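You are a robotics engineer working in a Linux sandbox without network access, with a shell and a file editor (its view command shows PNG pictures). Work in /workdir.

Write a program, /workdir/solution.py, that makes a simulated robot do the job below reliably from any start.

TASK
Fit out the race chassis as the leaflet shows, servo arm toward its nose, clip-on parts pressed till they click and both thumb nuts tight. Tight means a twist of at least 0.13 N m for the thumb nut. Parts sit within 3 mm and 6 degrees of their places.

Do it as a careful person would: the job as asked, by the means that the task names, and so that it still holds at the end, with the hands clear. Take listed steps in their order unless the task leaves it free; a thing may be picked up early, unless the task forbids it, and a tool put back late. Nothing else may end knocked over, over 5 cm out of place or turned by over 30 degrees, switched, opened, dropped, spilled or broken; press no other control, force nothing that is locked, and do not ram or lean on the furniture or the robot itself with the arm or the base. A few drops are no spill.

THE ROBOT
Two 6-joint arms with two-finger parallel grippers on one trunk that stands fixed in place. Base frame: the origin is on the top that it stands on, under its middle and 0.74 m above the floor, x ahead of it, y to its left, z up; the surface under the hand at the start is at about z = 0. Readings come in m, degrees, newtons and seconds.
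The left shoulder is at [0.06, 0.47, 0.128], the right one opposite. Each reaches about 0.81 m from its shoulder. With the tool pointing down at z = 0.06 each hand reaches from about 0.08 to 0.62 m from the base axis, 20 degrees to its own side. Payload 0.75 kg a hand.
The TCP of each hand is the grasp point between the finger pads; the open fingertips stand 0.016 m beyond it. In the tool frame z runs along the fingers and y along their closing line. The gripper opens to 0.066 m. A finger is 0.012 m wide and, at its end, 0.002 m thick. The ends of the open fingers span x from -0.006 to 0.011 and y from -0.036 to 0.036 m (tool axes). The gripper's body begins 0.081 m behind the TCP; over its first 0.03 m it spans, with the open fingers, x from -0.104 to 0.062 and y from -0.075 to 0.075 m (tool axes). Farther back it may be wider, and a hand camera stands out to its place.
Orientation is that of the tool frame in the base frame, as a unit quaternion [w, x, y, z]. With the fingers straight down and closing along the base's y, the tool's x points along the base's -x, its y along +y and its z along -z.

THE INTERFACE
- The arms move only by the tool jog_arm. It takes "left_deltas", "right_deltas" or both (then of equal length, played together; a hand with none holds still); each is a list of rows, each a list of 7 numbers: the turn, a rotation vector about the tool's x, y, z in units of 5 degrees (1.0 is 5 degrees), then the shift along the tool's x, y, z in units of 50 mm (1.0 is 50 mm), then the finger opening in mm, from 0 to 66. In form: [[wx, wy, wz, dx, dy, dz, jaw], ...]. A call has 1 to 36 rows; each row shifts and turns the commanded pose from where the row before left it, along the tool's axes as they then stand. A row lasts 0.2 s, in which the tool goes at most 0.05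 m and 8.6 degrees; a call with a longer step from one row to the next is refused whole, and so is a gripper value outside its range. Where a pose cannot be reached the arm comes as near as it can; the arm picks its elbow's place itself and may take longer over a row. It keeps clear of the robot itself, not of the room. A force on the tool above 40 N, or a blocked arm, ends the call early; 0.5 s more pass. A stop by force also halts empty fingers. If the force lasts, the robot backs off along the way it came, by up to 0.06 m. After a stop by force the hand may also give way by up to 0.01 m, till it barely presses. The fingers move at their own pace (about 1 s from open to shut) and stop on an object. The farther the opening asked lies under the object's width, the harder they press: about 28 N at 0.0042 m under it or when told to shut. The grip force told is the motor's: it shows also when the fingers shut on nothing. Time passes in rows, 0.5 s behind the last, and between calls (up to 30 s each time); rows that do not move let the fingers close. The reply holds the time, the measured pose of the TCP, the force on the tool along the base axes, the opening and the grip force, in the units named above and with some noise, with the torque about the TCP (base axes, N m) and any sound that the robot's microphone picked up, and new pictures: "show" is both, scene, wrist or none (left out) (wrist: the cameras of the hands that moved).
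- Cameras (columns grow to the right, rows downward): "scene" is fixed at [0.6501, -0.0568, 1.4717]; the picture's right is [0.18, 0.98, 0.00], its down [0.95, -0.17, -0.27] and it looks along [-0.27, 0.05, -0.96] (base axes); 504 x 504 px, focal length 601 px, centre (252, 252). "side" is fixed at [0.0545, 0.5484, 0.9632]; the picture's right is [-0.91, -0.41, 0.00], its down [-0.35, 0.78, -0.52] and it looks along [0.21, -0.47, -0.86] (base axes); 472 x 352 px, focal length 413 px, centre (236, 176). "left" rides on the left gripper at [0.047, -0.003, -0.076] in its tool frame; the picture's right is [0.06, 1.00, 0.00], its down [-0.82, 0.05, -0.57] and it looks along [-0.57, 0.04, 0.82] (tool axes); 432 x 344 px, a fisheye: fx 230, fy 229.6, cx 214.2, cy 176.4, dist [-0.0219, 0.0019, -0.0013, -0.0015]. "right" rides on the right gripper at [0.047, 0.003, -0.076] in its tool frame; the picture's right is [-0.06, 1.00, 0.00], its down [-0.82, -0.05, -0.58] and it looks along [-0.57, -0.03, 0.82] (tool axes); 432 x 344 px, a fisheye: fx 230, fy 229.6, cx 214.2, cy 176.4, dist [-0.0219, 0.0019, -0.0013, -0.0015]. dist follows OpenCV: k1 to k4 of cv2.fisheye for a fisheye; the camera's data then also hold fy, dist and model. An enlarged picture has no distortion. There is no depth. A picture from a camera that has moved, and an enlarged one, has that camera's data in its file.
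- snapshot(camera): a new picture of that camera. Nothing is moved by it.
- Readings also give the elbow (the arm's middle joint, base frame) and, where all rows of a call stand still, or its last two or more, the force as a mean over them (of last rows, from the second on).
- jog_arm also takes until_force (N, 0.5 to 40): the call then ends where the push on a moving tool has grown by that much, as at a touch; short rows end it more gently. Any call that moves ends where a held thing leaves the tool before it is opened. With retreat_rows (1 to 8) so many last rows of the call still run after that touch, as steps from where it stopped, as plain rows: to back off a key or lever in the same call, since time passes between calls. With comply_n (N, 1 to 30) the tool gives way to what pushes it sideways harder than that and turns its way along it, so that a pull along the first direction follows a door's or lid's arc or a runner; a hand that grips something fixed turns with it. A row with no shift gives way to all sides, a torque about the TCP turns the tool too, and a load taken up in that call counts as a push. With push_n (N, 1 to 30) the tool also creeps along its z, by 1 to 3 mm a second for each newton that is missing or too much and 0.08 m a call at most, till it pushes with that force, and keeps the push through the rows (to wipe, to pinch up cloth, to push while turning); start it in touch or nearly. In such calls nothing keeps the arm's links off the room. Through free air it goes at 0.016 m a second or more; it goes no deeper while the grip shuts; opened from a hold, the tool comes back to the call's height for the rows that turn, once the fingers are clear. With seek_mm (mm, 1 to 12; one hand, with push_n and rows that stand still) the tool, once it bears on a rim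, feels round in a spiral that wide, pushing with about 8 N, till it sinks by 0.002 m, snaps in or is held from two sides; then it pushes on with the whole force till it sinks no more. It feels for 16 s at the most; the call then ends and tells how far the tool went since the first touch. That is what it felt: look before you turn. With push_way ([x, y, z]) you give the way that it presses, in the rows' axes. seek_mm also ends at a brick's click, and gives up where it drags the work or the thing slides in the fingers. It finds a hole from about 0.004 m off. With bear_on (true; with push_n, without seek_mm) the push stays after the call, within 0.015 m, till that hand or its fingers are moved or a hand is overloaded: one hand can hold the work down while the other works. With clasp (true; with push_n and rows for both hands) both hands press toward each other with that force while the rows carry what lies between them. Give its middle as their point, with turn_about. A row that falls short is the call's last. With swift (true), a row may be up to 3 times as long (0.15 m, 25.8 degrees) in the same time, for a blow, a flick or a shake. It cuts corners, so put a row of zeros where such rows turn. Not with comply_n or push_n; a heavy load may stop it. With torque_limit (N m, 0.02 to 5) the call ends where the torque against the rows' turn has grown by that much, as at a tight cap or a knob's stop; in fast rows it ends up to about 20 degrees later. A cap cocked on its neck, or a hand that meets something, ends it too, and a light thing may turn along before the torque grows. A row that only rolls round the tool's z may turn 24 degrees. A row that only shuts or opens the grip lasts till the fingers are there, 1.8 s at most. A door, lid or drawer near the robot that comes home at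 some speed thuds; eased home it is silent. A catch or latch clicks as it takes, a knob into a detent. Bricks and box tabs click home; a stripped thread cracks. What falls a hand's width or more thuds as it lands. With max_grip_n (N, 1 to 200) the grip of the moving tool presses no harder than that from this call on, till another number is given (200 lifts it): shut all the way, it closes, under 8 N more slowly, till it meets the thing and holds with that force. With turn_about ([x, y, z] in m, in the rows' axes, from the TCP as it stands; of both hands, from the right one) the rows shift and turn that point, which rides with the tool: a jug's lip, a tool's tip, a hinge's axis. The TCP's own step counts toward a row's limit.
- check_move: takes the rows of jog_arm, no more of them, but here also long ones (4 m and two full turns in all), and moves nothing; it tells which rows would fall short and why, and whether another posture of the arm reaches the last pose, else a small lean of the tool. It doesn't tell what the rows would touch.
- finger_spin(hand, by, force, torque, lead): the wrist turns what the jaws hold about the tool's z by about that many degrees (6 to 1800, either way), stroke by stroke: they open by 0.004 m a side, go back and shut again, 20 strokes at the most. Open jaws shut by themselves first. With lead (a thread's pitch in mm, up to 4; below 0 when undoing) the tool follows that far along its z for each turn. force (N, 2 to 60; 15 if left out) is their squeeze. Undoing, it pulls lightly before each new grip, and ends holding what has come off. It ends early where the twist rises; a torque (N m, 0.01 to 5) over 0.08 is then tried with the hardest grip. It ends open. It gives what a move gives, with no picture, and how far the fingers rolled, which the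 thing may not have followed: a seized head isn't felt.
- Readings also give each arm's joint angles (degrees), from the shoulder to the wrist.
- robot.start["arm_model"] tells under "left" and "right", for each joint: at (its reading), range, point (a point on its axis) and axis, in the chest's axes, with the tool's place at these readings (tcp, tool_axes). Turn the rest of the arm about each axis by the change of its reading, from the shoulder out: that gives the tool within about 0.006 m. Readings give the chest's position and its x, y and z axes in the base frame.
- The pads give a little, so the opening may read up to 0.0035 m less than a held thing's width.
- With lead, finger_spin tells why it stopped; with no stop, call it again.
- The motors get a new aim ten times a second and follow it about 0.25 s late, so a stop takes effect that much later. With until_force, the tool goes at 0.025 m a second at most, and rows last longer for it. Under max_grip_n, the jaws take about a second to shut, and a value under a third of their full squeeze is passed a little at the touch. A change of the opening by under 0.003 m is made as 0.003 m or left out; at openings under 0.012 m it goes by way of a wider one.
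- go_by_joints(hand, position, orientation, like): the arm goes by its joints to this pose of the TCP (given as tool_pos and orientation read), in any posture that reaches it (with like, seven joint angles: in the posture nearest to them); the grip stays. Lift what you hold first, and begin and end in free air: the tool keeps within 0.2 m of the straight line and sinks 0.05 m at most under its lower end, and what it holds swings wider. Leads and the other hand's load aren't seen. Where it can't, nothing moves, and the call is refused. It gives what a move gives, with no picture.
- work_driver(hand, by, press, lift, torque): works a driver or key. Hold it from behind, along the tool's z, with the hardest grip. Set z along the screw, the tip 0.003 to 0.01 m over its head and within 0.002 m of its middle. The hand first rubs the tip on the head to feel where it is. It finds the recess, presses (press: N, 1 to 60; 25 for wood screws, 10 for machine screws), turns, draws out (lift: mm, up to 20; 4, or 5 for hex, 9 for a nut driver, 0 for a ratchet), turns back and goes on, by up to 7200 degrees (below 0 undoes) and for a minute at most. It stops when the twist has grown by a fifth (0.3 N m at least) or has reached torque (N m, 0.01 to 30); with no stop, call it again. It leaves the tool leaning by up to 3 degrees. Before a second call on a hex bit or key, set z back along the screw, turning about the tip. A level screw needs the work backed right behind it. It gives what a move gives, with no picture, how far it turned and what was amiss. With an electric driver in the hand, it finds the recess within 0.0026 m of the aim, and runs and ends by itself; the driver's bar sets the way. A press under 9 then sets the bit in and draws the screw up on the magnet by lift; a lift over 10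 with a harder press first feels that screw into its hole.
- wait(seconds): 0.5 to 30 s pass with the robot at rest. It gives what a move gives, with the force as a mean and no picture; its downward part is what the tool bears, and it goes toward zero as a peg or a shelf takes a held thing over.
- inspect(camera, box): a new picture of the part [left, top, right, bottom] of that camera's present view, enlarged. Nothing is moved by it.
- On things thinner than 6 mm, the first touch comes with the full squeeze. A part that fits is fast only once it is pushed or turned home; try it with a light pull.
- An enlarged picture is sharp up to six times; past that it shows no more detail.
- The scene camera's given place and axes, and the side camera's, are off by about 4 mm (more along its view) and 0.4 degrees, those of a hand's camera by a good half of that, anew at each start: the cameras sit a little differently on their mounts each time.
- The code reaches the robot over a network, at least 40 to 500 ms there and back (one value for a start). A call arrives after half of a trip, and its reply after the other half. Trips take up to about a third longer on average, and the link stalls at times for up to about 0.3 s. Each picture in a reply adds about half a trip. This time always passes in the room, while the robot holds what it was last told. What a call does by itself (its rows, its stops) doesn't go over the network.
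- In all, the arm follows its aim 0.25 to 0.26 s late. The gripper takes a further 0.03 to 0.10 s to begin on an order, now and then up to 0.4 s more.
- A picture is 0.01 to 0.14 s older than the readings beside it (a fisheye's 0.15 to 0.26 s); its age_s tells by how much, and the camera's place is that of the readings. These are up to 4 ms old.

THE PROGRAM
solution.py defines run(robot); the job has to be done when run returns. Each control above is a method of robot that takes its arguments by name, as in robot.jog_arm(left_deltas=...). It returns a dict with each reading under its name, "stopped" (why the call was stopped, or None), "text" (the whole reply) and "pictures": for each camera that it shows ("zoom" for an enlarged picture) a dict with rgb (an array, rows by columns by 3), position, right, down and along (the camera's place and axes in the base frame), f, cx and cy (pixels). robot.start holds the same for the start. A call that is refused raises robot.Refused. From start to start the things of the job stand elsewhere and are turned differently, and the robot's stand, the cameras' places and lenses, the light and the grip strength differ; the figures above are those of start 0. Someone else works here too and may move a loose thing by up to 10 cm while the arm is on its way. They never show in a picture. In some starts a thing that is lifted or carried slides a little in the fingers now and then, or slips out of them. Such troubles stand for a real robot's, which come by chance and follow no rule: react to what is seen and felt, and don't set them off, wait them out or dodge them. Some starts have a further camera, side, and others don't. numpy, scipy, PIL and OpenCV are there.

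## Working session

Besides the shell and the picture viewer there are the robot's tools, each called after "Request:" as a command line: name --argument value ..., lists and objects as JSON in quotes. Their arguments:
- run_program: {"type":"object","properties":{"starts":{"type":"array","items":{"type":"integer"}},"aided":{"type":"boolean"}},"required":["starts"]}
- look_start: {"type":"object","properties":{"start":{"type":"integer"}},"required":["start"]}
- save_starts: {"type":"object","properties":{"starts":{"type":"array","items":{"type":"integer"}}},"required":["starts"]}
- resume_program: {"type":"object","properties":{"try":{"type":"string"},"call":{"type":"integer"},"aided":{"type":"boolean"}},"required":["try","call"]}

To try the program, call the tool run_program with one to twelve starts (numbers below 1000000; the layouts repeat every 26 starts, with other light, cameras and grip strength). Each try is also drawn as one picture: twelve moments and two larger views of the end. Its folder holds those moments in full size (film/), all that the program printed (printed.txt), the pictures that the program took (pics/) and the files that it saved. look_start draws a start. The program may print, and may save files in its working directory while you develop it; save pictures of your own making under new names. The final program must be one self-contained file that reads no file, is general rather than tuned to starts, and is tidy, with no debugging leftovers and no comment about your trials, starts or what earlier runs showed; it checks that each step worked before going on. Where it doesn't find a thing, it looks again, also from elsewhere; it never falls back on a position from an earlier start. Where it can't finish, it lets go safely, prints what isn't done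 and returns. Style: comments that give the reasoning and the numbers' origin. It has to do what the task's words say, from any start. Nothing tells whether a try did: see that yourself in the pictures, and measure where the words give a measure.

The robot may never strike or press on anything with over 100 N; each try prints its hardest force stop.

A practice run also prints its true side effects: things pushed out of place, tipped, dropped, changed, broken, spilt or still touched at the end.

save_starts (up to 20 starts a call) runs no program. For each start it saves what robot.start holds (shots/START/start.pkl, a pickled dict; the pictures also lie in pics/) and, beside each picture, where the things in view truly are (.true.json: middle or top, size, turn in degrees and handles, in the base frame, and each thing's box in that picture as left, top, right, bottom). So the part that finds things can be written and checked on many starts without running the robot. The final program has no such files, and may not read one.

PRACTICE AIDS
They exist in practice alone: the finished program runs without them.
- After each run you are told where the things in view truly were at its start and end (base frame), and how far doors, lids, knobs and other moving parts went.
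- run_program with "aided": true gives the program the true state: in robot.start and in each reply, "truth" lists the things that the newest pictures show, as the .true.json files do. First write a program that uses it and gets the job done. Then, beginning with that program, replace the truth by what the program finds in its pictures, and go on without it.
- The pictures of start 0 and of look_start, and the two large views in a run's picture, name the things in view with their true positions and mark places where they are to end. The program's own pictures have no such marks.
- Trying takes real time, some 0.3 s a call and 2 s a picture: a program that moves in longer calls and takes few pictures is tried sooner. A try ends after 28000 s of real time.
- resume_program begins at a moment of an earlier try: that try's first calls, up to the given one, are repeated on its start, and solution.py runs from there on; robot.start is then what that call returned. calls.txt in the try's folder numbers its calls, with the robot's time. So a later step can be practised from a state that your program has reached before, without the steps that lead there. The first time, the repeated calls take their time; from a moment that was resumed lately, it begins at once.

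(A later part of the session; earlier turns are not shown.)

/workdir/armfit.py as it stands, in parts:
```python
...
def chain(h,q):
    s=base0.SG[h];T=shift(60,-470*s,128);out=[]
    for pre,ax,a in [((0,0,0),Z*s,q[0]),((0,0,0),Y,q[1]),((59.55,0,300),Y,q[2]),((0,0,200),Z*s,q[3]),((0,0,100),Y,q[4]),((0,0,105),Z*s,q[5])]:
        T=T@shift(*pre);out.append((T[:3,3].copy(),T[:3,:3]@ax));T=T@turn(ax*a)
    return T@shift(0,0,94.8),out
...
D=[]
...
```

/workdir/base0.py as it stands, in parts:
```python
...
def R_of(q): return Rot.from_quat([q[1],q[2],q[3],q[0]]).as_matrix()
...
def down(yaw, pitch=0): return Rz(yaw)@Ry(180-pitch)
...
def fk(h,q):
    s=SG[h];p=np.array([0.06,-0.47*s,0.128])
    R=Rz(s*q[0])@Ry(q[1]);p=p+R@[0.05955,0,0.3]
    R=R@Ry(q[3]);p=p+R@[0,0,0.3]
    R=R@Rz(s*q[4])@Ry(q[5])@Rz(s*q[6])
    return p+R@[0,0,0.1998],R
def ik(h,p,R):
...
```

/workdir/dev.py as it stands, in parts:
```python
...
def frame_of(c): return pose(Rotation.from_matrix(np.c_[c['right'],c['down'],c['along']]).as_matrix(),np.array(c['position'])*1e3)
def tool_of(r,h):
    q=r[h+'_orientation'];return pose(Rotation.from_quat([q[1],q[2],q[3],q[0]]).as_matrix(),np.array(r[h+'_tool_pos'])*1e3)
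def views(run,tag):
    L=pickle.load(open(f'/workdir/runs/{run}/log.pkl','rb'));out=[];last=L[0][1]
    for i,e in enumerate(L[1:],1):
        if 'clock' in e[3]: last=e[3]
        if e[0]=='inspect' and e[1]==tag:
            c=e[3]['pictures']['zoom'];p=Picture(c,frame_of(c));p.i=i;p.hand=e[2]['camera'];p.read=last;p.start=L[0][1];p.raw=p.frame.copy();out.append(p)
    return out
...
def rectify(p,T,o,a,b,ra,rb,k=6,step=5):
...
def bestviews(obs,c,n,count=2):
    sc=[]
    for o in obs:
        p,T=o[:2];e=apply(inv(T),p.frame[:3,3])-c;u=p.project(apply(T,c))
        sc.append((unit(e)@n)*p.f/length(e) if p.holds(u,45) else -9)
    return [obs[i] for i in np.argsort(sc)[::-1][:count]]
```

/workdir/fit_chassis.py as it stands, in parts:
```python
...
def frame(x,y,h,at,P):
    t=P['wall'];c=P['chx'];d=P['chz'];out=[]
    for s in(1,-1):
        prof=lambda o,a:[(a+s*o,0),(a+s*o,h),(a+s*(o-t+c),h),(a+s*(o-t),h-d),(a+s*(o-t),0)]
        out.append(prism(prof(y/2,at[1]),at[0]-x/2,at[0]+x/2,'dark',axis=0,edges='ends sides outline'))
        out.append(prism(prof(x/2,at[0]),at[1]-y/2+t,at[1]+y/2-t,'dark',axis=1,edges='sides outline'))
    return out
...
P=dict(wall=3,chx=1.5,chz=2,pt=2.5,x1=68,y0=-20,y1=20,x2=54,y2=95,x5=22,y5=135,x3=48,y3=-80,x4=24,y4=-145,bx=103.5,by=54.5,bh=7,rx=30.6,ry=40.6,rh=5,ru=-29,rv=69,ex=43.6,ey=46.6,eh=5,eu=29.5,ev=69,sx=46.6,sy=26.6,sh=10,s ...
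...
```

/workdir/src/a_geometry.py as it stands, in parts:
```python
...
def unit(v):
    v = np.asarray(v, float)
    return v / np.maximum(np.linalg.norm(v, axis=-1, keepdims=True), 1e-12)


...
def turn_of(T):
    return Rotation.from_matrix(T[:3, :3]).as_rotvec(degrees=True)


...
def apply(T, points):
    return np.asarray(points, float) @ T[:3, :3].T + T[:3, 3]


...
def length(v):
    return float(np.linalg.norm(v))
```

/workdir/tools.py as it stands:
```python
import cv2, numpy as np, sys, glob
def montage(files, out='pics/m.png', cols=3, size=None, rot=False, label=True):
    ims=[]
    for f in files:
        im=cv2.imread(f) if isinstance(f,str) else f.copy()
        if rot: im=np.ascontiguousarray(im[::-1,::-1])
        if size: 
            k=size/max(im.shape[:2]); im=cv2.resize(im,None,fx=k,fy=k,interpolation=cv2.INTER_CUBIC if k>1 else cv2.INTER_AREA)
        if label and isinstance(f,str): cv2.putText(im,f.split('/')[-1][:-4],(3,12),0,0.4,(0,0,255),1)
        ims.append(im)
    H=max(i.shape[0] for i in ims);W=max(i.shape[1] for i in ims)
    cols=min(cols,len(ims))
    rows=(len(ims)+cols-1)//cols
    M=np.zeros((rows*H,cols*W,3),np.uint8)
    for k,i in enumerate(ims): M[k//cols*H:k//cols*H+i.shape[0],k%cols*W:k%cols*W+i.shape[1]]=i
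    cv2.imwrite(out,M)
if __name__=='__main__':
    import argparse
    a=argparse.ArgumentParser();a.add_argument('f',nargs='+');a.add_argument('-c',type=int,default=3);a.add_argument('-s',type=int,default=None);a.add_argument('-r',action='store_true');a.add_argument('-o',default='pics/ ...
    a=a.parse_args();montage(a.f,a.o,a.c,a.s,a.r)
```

```bash
cd /workdir && cat > t8.py <<'E'
from dev import *
import base0
from armfit import chain
L=pickle.load(open('runs/007_start2/log.pkl','rb'))
p=np.array([0.33,0.1,0.16]);E=[];Tq=[];Q=[]
for e in L[1:]:
    if e[1]!='m': continue
    r=e[3]
    if len(e)>4: p=e[4]
    qc=base0.ik('left',p,base0.down(0))[[0,1,3,4,5,6]];qm=base0.ik('left',np.array(r['left_tool_pos']),base0.R_of(r['left_orientation']))[[0,1,3,4,5,6]]
    T,o=chain('left',qm);F=np.array(r['left_contact_force']);M=np.array(r['left_ft_torque'])
    Tq.append([-(np.cross((T[:3,3]-a)/1e3,F)+M)@ax for a,ax in o]);E.append(qc-qm);Q.append(r['left_joint angles'])
E=np.array(E);Tq=np.array(Tq)
for j in range(6):
    A=np.c_[E[:,j],np.ones(len(E))];x=np.linalg.lstsq(A,Tq[:,j],rcond=None)[0];print(j,'Nm/deg',x,'res',(A@x-Tq[:,j]).std().round(3),'range',Tq[:,j].min().round(2),Tq[:,j].max().round(2))
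print(sorted(set(np.array(Q)[:,0])),sorted(set(np.array(Q)[:,3])))
# zoom convention
L=pickle.load(open('runs/010_start4/log.pkl','rb'));last=L[0][1]
for e in L[1:]:
    if 'clock' in e[3]: last=e[3]
    if e[0]=='inspect' and e[1]=='other':
        h=e[2]['camera'];c0=L[0][1]['pictures'][h];M=inv(tool_of(L[0][1],h))@frame_of(c0);c=e[3]['pictures']['zoom'];rel=inv(tool_of(last,h)@M)@frame_of(c);b=e[2]['box']
        def ray(u):
            d=(np.array(u)-[c0['cx'],c0['cy']])/[c0['f'],c0['fy']];td=length(d);th=td;k=c0['dist']
            for _ in range(9): th=td/(1+k[0]*th**2+k[1]*th**4+k[2]*th**6+k[3]*th**8)
            return np.r_[unit(d)*np.sin(th),np.cos(th)]
        a=ray([(b[0]+b[2])/2,(b[1]+b[3])/2])
        np.set_printoptions(precision=4);print(b,c['f'],c['cx'],c['cy'],c['rgb'].shape,rel[:3,2]-a,rel[:3,0],unit(X-a*a[0]),unit(np.cross(Y,a)),rel[:3,3])
print({k:v for k,v in c0.items() if k!='rgb'});print(L[0][1]['arm_model']['left'])
E
sed -i 's/^print(np.sqrt(np.mean(\[gap.*$//; s/^print(np.array(\[d\[.g.\].*$//' armfit.py; python t8.py
```

```text
0 Nm/deg [ 1.23 -0.12] res 0.221 range -0.7 0.58
1 Nm/deg [-0.52 -0.06] res 1.14 range -1.97 1.82
2 Nm/deg [ 5.52 -1.04] res 1.02 range -4.32 3.24
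3 Nm/deg [-0.55 -0.08] res 0.134 range -0.28 0.26
4 Nm/deg [-4.05 -0.99] res 1.033 range -2.44 1.93
5 Nm/deg [ 0.11 -0.  ] res 0.024 range -0.06 0.07
[np.float64(53.3), np.float64(53.4), np.float64(53.5), np.float64(53.6), np.float64(53.7), np.float64(53.8), np.float64(53.9), np.float64(54.0), np.float64(54.1), np.float64(54.2)] [np.float64(74.1), np.float64(74.2), np.float64(74.4), np.float64(74.5), np.float64(74.6), np.float64(74.7), np.float64(74.8), np.float64(74.9), np.float64(75.0), np.float64(75.1), np.float64(75.2), np.float64(75.3), np.float64(75.4), np.float64(75.5), np.float64(75.6), np.float64(75.7), np.float64(75.8), np.float64(75.9), np.float64(76.0), np.float64(76.2), np.float64(76.3), np.float64(76.4)]
[143, 46, 291, 193] 565.5 206.8 385.6 (432, 432, 3) [-0.0121  0.2471  0.0307] [ 1.     0.001 -0.   ] [ 0.9999  0.003  -0.0117] [ 0.9999  0.     -0.0124] [-0.0604 -0.7198 -1.0711]
[179, 49, 251, 121] 1121.8 211.3 708.6 (432, 432, 3) [-0.0034  0.3906  0.0787] [ 1.      0.0009 -0.    ] [ 1.      0.0013 -0.0031] [ 1.      0.     -0.0037] [-0.052  -0.6114 -0.9807]
[143, 45, 291, 193] 564.7 206.8 387.4 (432, 432, 3) [-0.0115  0.2494  0.0312] [ 1.      0.0015 -0.0006] [ 0.9999  0.003  -0.0117] [ 0.9999  0.     -0.0125] [ 0.0804 -0.5987 -0.973 ]
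[143, 44, 291, 193] 563.0 206.8 388.8 (432, 432, 3) [-0.0113  0.2526  0.0318] [ 1.      0.001  -0.0008] [ 0.9999  0.003  -0.0117] [ 0.9999  0.     -0.0125] [ 0.0766 -0.6982 -0.964 ]
[143, 43, 291, 192] 561.8 206.7 391.5 (432, 432, 3) [-0.0122  0.2548  0.0329] [1.     0.0013 0.0001] [ 0.9999  0.0031 -0.0117] [ 0.9999  0.     -0.0125] [ 0.3798 -0.6429 -1.1401]
[180, 47, 252, 119] 1110.2 205.9 716.0 (432, 432, 3) [-0.0077  0.3978  0.0822] [1.     0.0013 0.    ] [ 1.     0.003 -0.007] [ 1.      0.     -0.0083] [ 0.3841 -0.6345 -1.0406]
[143, 43, 291, 192] 561.8 206.7 391.5 (432, 432, 3) [-0.0119  0.2549  0.0329] [ 1.      0.0015 -0.0001] [ 0.9999  0.0031 -0.0117] [ 0.9999  0.     -0.0125] [ 0.28   -0.6388 -1.1362]
[180, 47, 252, 119] 1110.2 205.9 716.0 (432, 432, 3) [-0.0075  0.3979  0.0822] [ 1.      0.0015 -0.0001] [ 1.     0.003 -0.007] [ 1.      0.     -0.0083] [ 0.2805 -0.7299 -1.028 ]
[143, 43, 292, 192] 558.0 205.3 390.6 (432, 432, 3) [-0.0139  0.2549  0.0329] [ 1.      0.0017 -0.0003] [ 0.9999  0.0036 -0.0137] [ 0.9999  0.     -0.0147] [ 0.2843 -0.6303 -1.0366]
[180, 47, 252, 119] 1110.2 205.9 716.0 (432, 432, 3) [-0.0074  0.3978  0.0822] [ 1.      0.0017 -0.0003] [ 1.     0.003 -0.007] [ 1.      0.     -0.0083] [ 0.2843 -0.6303 -1.0366]
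[143, 43, 292, 192] 558.0 205.3 390.6 (432, 432, 3) [-0.0126  0.2539  0.0329] [ 1.      0.0015 -0.0016] [ 0.9999  0.0036 -0.0137] [ 0.9999  0.     -0.0147] [ 0.1965 -0.3578 -0.851 ]
{'position': array([ 0.3002, -0.0732,  0.3276]), 'right': array([ 0.0583,  0.9983, -0.0113]), 'down': array([ 0.8217, -0.0415,  0.5683]), 'along': array([ 0.567 , -0.0424, -0.8227]), 'f': 230.0, 'cx': 214.2, 'cy': 176.4, 'fy': 229.6, 'dist': array([-0.0219,  0.0019, -0.0013, -0.0015]), 'model': 'fisheye', 'age_s': 0.18}
{'at': [49.97, 6.0, 0.0, 77.77, 0.01, 96.9, 49.89], 'range': [[-175.0, 175.0], [-104.0, 70.0], [0.0, 0.0], [2.0, 178.0], [-175.0, 175.0], [-105.0, 126.0], [-175.0, 175.0]], 'point': [[0.06, 0.47, -0.048], [0.06, 0.47, 0.0], [0.06, 0.47, 0.0], [0.1183, 0.4006, 0.2922], [0.2461, 0.2484, 0.3138], [0.3101, 0.1722, 0.3247], [0.3093, 0.1732, 0.2199]], 'axis': [[0.0, 0.0, -1.0], [0.7658, 0.6431, 0.0], [0.0, 0.0, 0.0], [0.7658, 0.6431, 0.0], [-0.6393, 0.7612, -0.1084], [0.7658, 0.6431, -0.0002], [0.0077, -0.0089, 0.9999]], 'slides': [False, False, False, False, False, False, False], 'tcp': [0.3086, 0.174, 0.125], 'tool_axes': [[-1.0, 0.0007, 0.0069], [0.0008, 1.0, 0.0089], [-0.0069, 0.0089, -0.9999]]}
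```

```bash
cd /workdir && python - <<'E'
import json,glob,numpy as np
for n in range(26):
    th={}
    for f in glob.glob(f'shots/{n}/pics/*.true.json'):
        for t in json.load(open(f))['things']: th[(t['name'],tuple(t['centre']))]=t
    c=[t for t in th.values() if t['name']=='race chassis'][0]['centre']
    print(n,c,[(t['name'][:12],(np.round((np.array(t['centre'])-[c[0],c[1],0])*1e3)).astype(int).tolist(),t['size'],t['yaw']) for t in th.values() if not any(k in t['name'] for k in('servo','receiver','speed','brushless','battery','wing','fan','sink','nut','chassis','jig'))][:3] if n<4 else '',end='\n' if n<4 else ' | ')
E
```

```text
0 [0.375, -0.015, 0.052] []
1 [0.325, -0.115, 0.052] [('radio parts ', [14, 307, 3], [0.16, 0.27, 0.006], -90.0)]
2 [0.325, -0.015, 0.052] []
3 [0.375, -0.115, 0.052] []
4 [0.325, -0.015, 0.052]  | 5 [0.375, 0.035, 0.052]  | 6 [0.325, -0.115, 0.052]  | 7 [0.325, -0.015, 0.052]  | 8 [0.375, -0.065, 0.052]  | 9 [0.375, -0.065, 0.052]  | 10 [0.325, 0.035, 0.052]  | 11 [0.375, 0.035, 0.052]  | 12 [0.375, -0.115, 0.052]  | 13 [0.325, 0.085, 0.052]  | 14 [0.325, 0.035, 0.052]  | 15 [0.325, 0.035, 0.052]  | 16 [0.325, -0.015, 0.052]  | 17 [0.325, 0.035, 0.052]  | 18 [0.325, -0.015, 0.052]  | 19 [0.325, -0.015, 0.052]  | 20 [0.375, 0.085, 0.052]  | 21 [0.375, 0.035, 0.052]  | 22 [0.375, -0.115, 0.052]  | 23 [0.375, -0.065, 0.052]  | 24 [0.375, -0.015, 0.052]  | 25 [0.325, -0.015, 0.052]  | 
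```

```bash
cd /workdir && cat > t9.py <<'E'
from dev import *
import base0
from armfit import chain
L=pickle.load(open('runs/007_start2/log.pkl','rb'))
p=np.array([0.33,0.1,0.16]);D=[]
for e in L[1:]:
    if e[1]!='m': continue
    r=e[3]
    if len(e)>4: p=e[4]
    qc=base0.ik('left',p,base0.down(0))[[0,1,3,4,5,6]];qm=base0.ik('left',np.array(r['left_tool_pos']),base0.R_of(r['left_orientation']))[[0,1,3,4,5,6]]
    T,o=chain('left',qm);J=np.array([np.r_[np.cross(ax,(T[:3,3]-a)/1e3),ax] for a,ax in o]).T
    D.append((J,np.radians(qc-qm),np.r_[r['left_contact_force'],r['left_ft_torque']]))
for name,G in [('full',lambda J:np.linalg.inv(J.T)[:3]),('lin',lambda J:np.linalg.pinv(J[:3].T))]:
    A=np.concatenate([np.c_[-G(J)*e,np.eye(3)] for J,e,w in D]);b=np.concatenate([w[:3] for J,e,w in D]);x=np.linalg.lstsq(A,b,rcond=None)[0];print(name,x,(A@x-b).reshape(-1,3).std(0))
E_=np.array([np.r_[np.degrees(e),1] for J,e,w in D]);W=np.array([w for J,e,w in D]);x=np.linalg.lstsq(E_,W,rcond=None)[0];print(x,(E_@x-W).std(0))
for run in('010_start4','009_start4','008_start0'):
  L=pickle.load(open(f'runs/{run}/log.pkl','rb'));last=L[0][1];out={'left':[],'right':[]}
  for e in L[1:]:
    if 'clock' in e[3]: last=e[3]
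    if e[0]=='inspect':
        h=e[2]['camera'];c=e[3]['pictures']['zoom'];out[h].append(gap(inv(tool_of(last,h))@frame_of(c),inv(tool_of(L[0][1],h))@frame_of(L[0][1]['pictures'][h])))
  for h in out: print(run,h,(inv(tool_of(L[0][1],h))@frame_of(L[0][1]['pictures'][h]))[:3,3],np.median(out[h],0),np.std(out[h],0))
E
python t9.py
```

```text
full [  62.71  114.15  135.95 -602.53    9.79   14.09   -2.52    3.02   -1.09] [1.24 1.61 1.28]
lin [ 90.03  82.9  657.12 -87.81 453.82  -0.    -0.78   0.26  -1.51] [1.68 2.1  1.74]
[[  0.42   3.67   3.09  -0.05  -0.12  -0.11]
 [ -4.3    5.46   0.31  -0.03  -0.05  -0.  ]
 [  8.85 -13.27   9.76   0.17   0.11  -0.01]
 [  1.7   -4.73   4.75   0.09   0.01  -0.07]
 [  2.53  -6.08   3.88  -0.3   -0.26  -0.02]
 [  2.71  -2.85  -1.06   0.11   0.14  -0.02]
 [ -1.68   1.04  -0.21  -0.05  -0.08  -0.  ]] [1.19 1.49 1.05 0.07 0.05 0.02]
010_start4 left [ 46.15  -2.9  -75.15] [-0.   -0.02  0.06  0.24  0.03  0.06] [0.04 0.04 0.02 0.12 0.14 0.16]
010_start4 right [ 46.6    2.04 -75.55] [-0.06 -0.05  0.04  1.07  0.14 -0.45] [0.04 0.07 0.04 0.65 0.22 0.36]
009_start4 left [ 46.15  -2.9  -75.15] [ 0.08 -0.11 -0.04  0.85  0.23 -0.1 ] [0.06 0.06 0.06 0.37 0.47 0.23]
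009_start4 right [ 46.6    2.04 -75.55] [-0.06 -0.04 -0.    0.41  0.8   0.17] [0.06 0.06 0.04 0.69 0.67 0.23]
008_start0 left [ 46.65  -2.64 -75.35] [-0.01  0.04  0.07  0.72 -0.09 -0.16] [0.29 0.89 0.33 1.93 0.89 2.82]
008_start0 right [ 46.5    2.78 -75.47] [-0.09  0.06  0.01  0.93  0.29 -0.19] [0.13 0.24 0.09 0.71 0.61 1.12]
```

```bash
cd /workdir && cat > t9.py <<'E'
from dev import *
import base0
for run in('009_start4',):
  L=pickle.load(open(f'runs/{run}/log.pkl','rb'));last=L[0][1];out={'left':[],'right':[]}
  for i,e in enumerate(L[1:],1):
    if 'clock' in e[3]: last=e[3]
    if e[0]=='inspect' and e[1]=='chassis':
        h=e[2]['camera'];c=e[3]['pictures']['zoom'];out[h].append((tool_of(last,h),frame_of(c),last[h+'_joint angles']))
  for h in out:
    A=np.concatenate([np.c_[T[:3,:3],np.eye(3)] for T,C,q in out[h]]);b=np.concatenate([C[:3,3]-T[:3,3] for T,C,q in out[h]])
    for k in(3,6):
        x=np.linalg.lstsq(A[:,:k],b,rcond=None)[0];print(h,k,x,(A[:,:k]@x-b).reshape(-1,3).std(0))
    d=np.array([base0.fk(h,q)[0]*1e3-T[:3,3] for T,C,q in out[h]]);print('fk-read',d.mean(0),d.std(0))
    print('start',inv(tool_of(L[0][1],h))@frame_of(L[0][1]['pictures'][h]))
for n in(0,1,2,3,26,52):
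    s=pickle.load(open(f'shots/{n}/start.pkl','rb'))
    for h in('left','right'):
        M=inv(tool_of(s,h))@frame_of(s['pictures'][h]);print(n,h,M[:3,3],turn_of(M),s['pictures'][h]['f'])
E
python t9.py
```

```text
left 3 [ 46.9867  -2.9378 -75.1908] [0.188  0.1557 0.1472]
left 6 [ 47.0432  -2.8032 -75.6925   0.5106   0.0031  -0.5002] [0.1412 0.1254 0.14  ]
fk-read [ 0.0466 -0.0208 -0.1178] [0.2569 0.2366 0.3134]
start [[  0.0591  -0.8178  -0.5724  46.1517]
 [  0.9982   0.0477   0.035   -2.8978]
 [ -0.0014  -0.5735   0.8192 -75.15  ]
 [  0.       0.       0.       1.    ]]
right 3 [ 47.0864   2.8336 -75.3969] [0.211  0.2156 0.1373]
right 6 [ 47.1424   2.8138 -76.0385   0.5404  -0.7901  -0.6411] [0.193  0.1978 0.1312]
fk-read [ 0.107  -0.0723  0.058 ] [0.2375 0.2369 0.3308]
start [[ -0.0603  -0.8171  -0.5734  46.6011]
 [  0.9982  -0.0489  -0.0353   2.0353]
 [  0.0008  -0.5745   0.8185 -75.5533]
 [  0.       0.       0.       1.    ]]
0 left [ 46.6469  -2.6381 -75.3511] [-28.1066 -26.515   83.6205] 230.0
0 right [ 46.4987   2.7848 -75.4687] [-26.8324 -28.596   90.2203] 230.0
1 left [ 46.9517  -3.2966 -75.1646] [-28.1054 -26.481   83.5374] 230.0
1 right [ 47.7464   2.2862 -75.8242] [-26.8974 -28.6228  90.1811] 230.0
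2 left [ 47.2449  -2.7423 -75.0486] [-28.0709 -26.4673  83.5384] 230.0
2 right [ 46.5043   3.6446 -75.3706] [-26.8499 -28.5823  90.1268] 230.0
3 left [ 46.9463  -2.8367 -75.3661] [-27.9399 -26.5335  83.6239] 230.0
3 right [ 47.4491   2.1891 -75.5362] [-26.6876 -28.5286  90.2707] 230.0
26 left [ 47.5042  -3.1958 -75.3504] [-28.0803 -26.3841  83.7156] 230.0
26 right [ 47.8469   2.9395 -75.447 ] [-26.7511 -28.5492  90.216 ] 230.0
52 left [ 46.6481  -2.6361 -75.5511] [-27.9601 -26.334   83.6021] 230.0
52 right [ 46.6995   2.4365 -75.4565] [-26.733  -28.5347  90.1726] 230.0
```

```bash
cd /workdir
cat > t10.py <<'E'
from fit_chassis import *
V=views('009_start4','chassis');P,Ts=pickle.load(open('ch2.pkl','rb'));obs=list(zip(V,Ts))
print({k:round(float(v),2) for k,v in P.items()})
ims=[]
for c in[(-70,150,50),(70,150,50),(-70,-140,50),(70,-140,50)]:
    c=np.array(c,float)
    for p,T in bestviews(obs,c,Z,1):
        ims.append(rectify(p,T,(0,0,50),X,Y,(c[0]-70,c[0]+70),(c[1]-60,c[1]+60),3.4,10));print(p.i,apply(inv(T),p.frame[:3,3]))
for c,n,a in[((-60,150,40),-Y,X),((-60,-140,40),Y,X),((100,150,30),-X,Y),((100,-140,30),-X,Y)]:
    c=np.array(c,float)
    for p,T in bestviews(obs,c,unit(n+.3*Z),1):
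        ims.append(rectify(p,T,c*np.abs(n),a,Z,(c@a-70,c@a+70),(-30,90),3.4,10));print(p.i,apply(inv(T),p.frame[:3,3]))
montage(ims,cols=4)
E
python t10.py
```

```text
{'wall': 3.0, 'chx': 1.65, 'chz': 1.11, 'pt': 2.5, 'x1': 67.84, 'y0': -18.74, 'y1': 18.93, 'x2': 53.86, 'y2': 93.21, 'x5': 19.06, 'y5': 135.0, 'x3': 47.32, 'y3': -82.34, 'x4': 23.49, 'y4': -142.0, 'bx': 103.0, 'by': 54.0, 'bh': 8.0, 'rx': 31.0, 'ry': 41.0, 'rh': 6.0, 'ru': -29.0, 'rv': 68.0, 'ex': 44.0, 'ey': 47.0, 'eh': 6.0, 'eu': 29.0, 'ev': 68.0, 'sx': 47.0, 'sy': 27.0, 'sh': 12.0, 'su': 0.0, 'sv': 112.0, 'all': 1.0, 'pd': 10.71, 'pu': 59.95, 'ph': 24.59, 'td': 4.84, 'th': 38.95, 'td2': 2.77, 'th2': 39.92, 'gd': 5.28, 'gu': 15.95, 'gv': -175.72, 'wh': 58.57, 'gh': 67.79, 'gd2': 3.28, 'gh2': 70.09, 'mv': -61.84, 'mu': -0.05, 'c0': 6.77, 'c1': 12.41, 'ch1': 4.53, 'c2': 17.3, 'ch2': 10.46, 'c3': 22.32, 'cl': 15.01, 'e0': 26.47, 'eh1': 3.63, 'e1': 27.85, 'eh2': 11.64, 'e2': 27.86, 'el': 15.22, 'wx': 47.83, 'wy': 33.78, 'wv': -180.69, 'gbx': 35.66, 'gby': 39.79, 'gbh': 47.63, 'gbv': -119.83, 'gbr': 1.83, 'fbx': 33.46, 'fby': 41.32, 'fbh': 29.47, 'fbv': 154.83, 'fbr': 1.72, 'rt0': 11.15, 'rt1': 38.19, 'rth': 71.04, 'rtv': -141.82, 'ft0': 10.14, 'ft1': 39.24, 'fth': 62.38, 'ftv': 158.1, 'spd': 51.53, 'spv': -95.92, 'spz': 27.02, 'sp0': -38.02, 'sp1': -30.79}
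85 [-103.55  121.13  220.56]
107 [ 52.1  210.76 256.38]
184 [ -57.23 -174.05  223.16]
188 [  44.88 -126.36  234.37]
127 [-37.54  41.46 282.53]
186 [-62.54  14.89 272.96]
85 [-103.55  121.13  220.56]
148 [ -63.07 -132.4   278.15]
```

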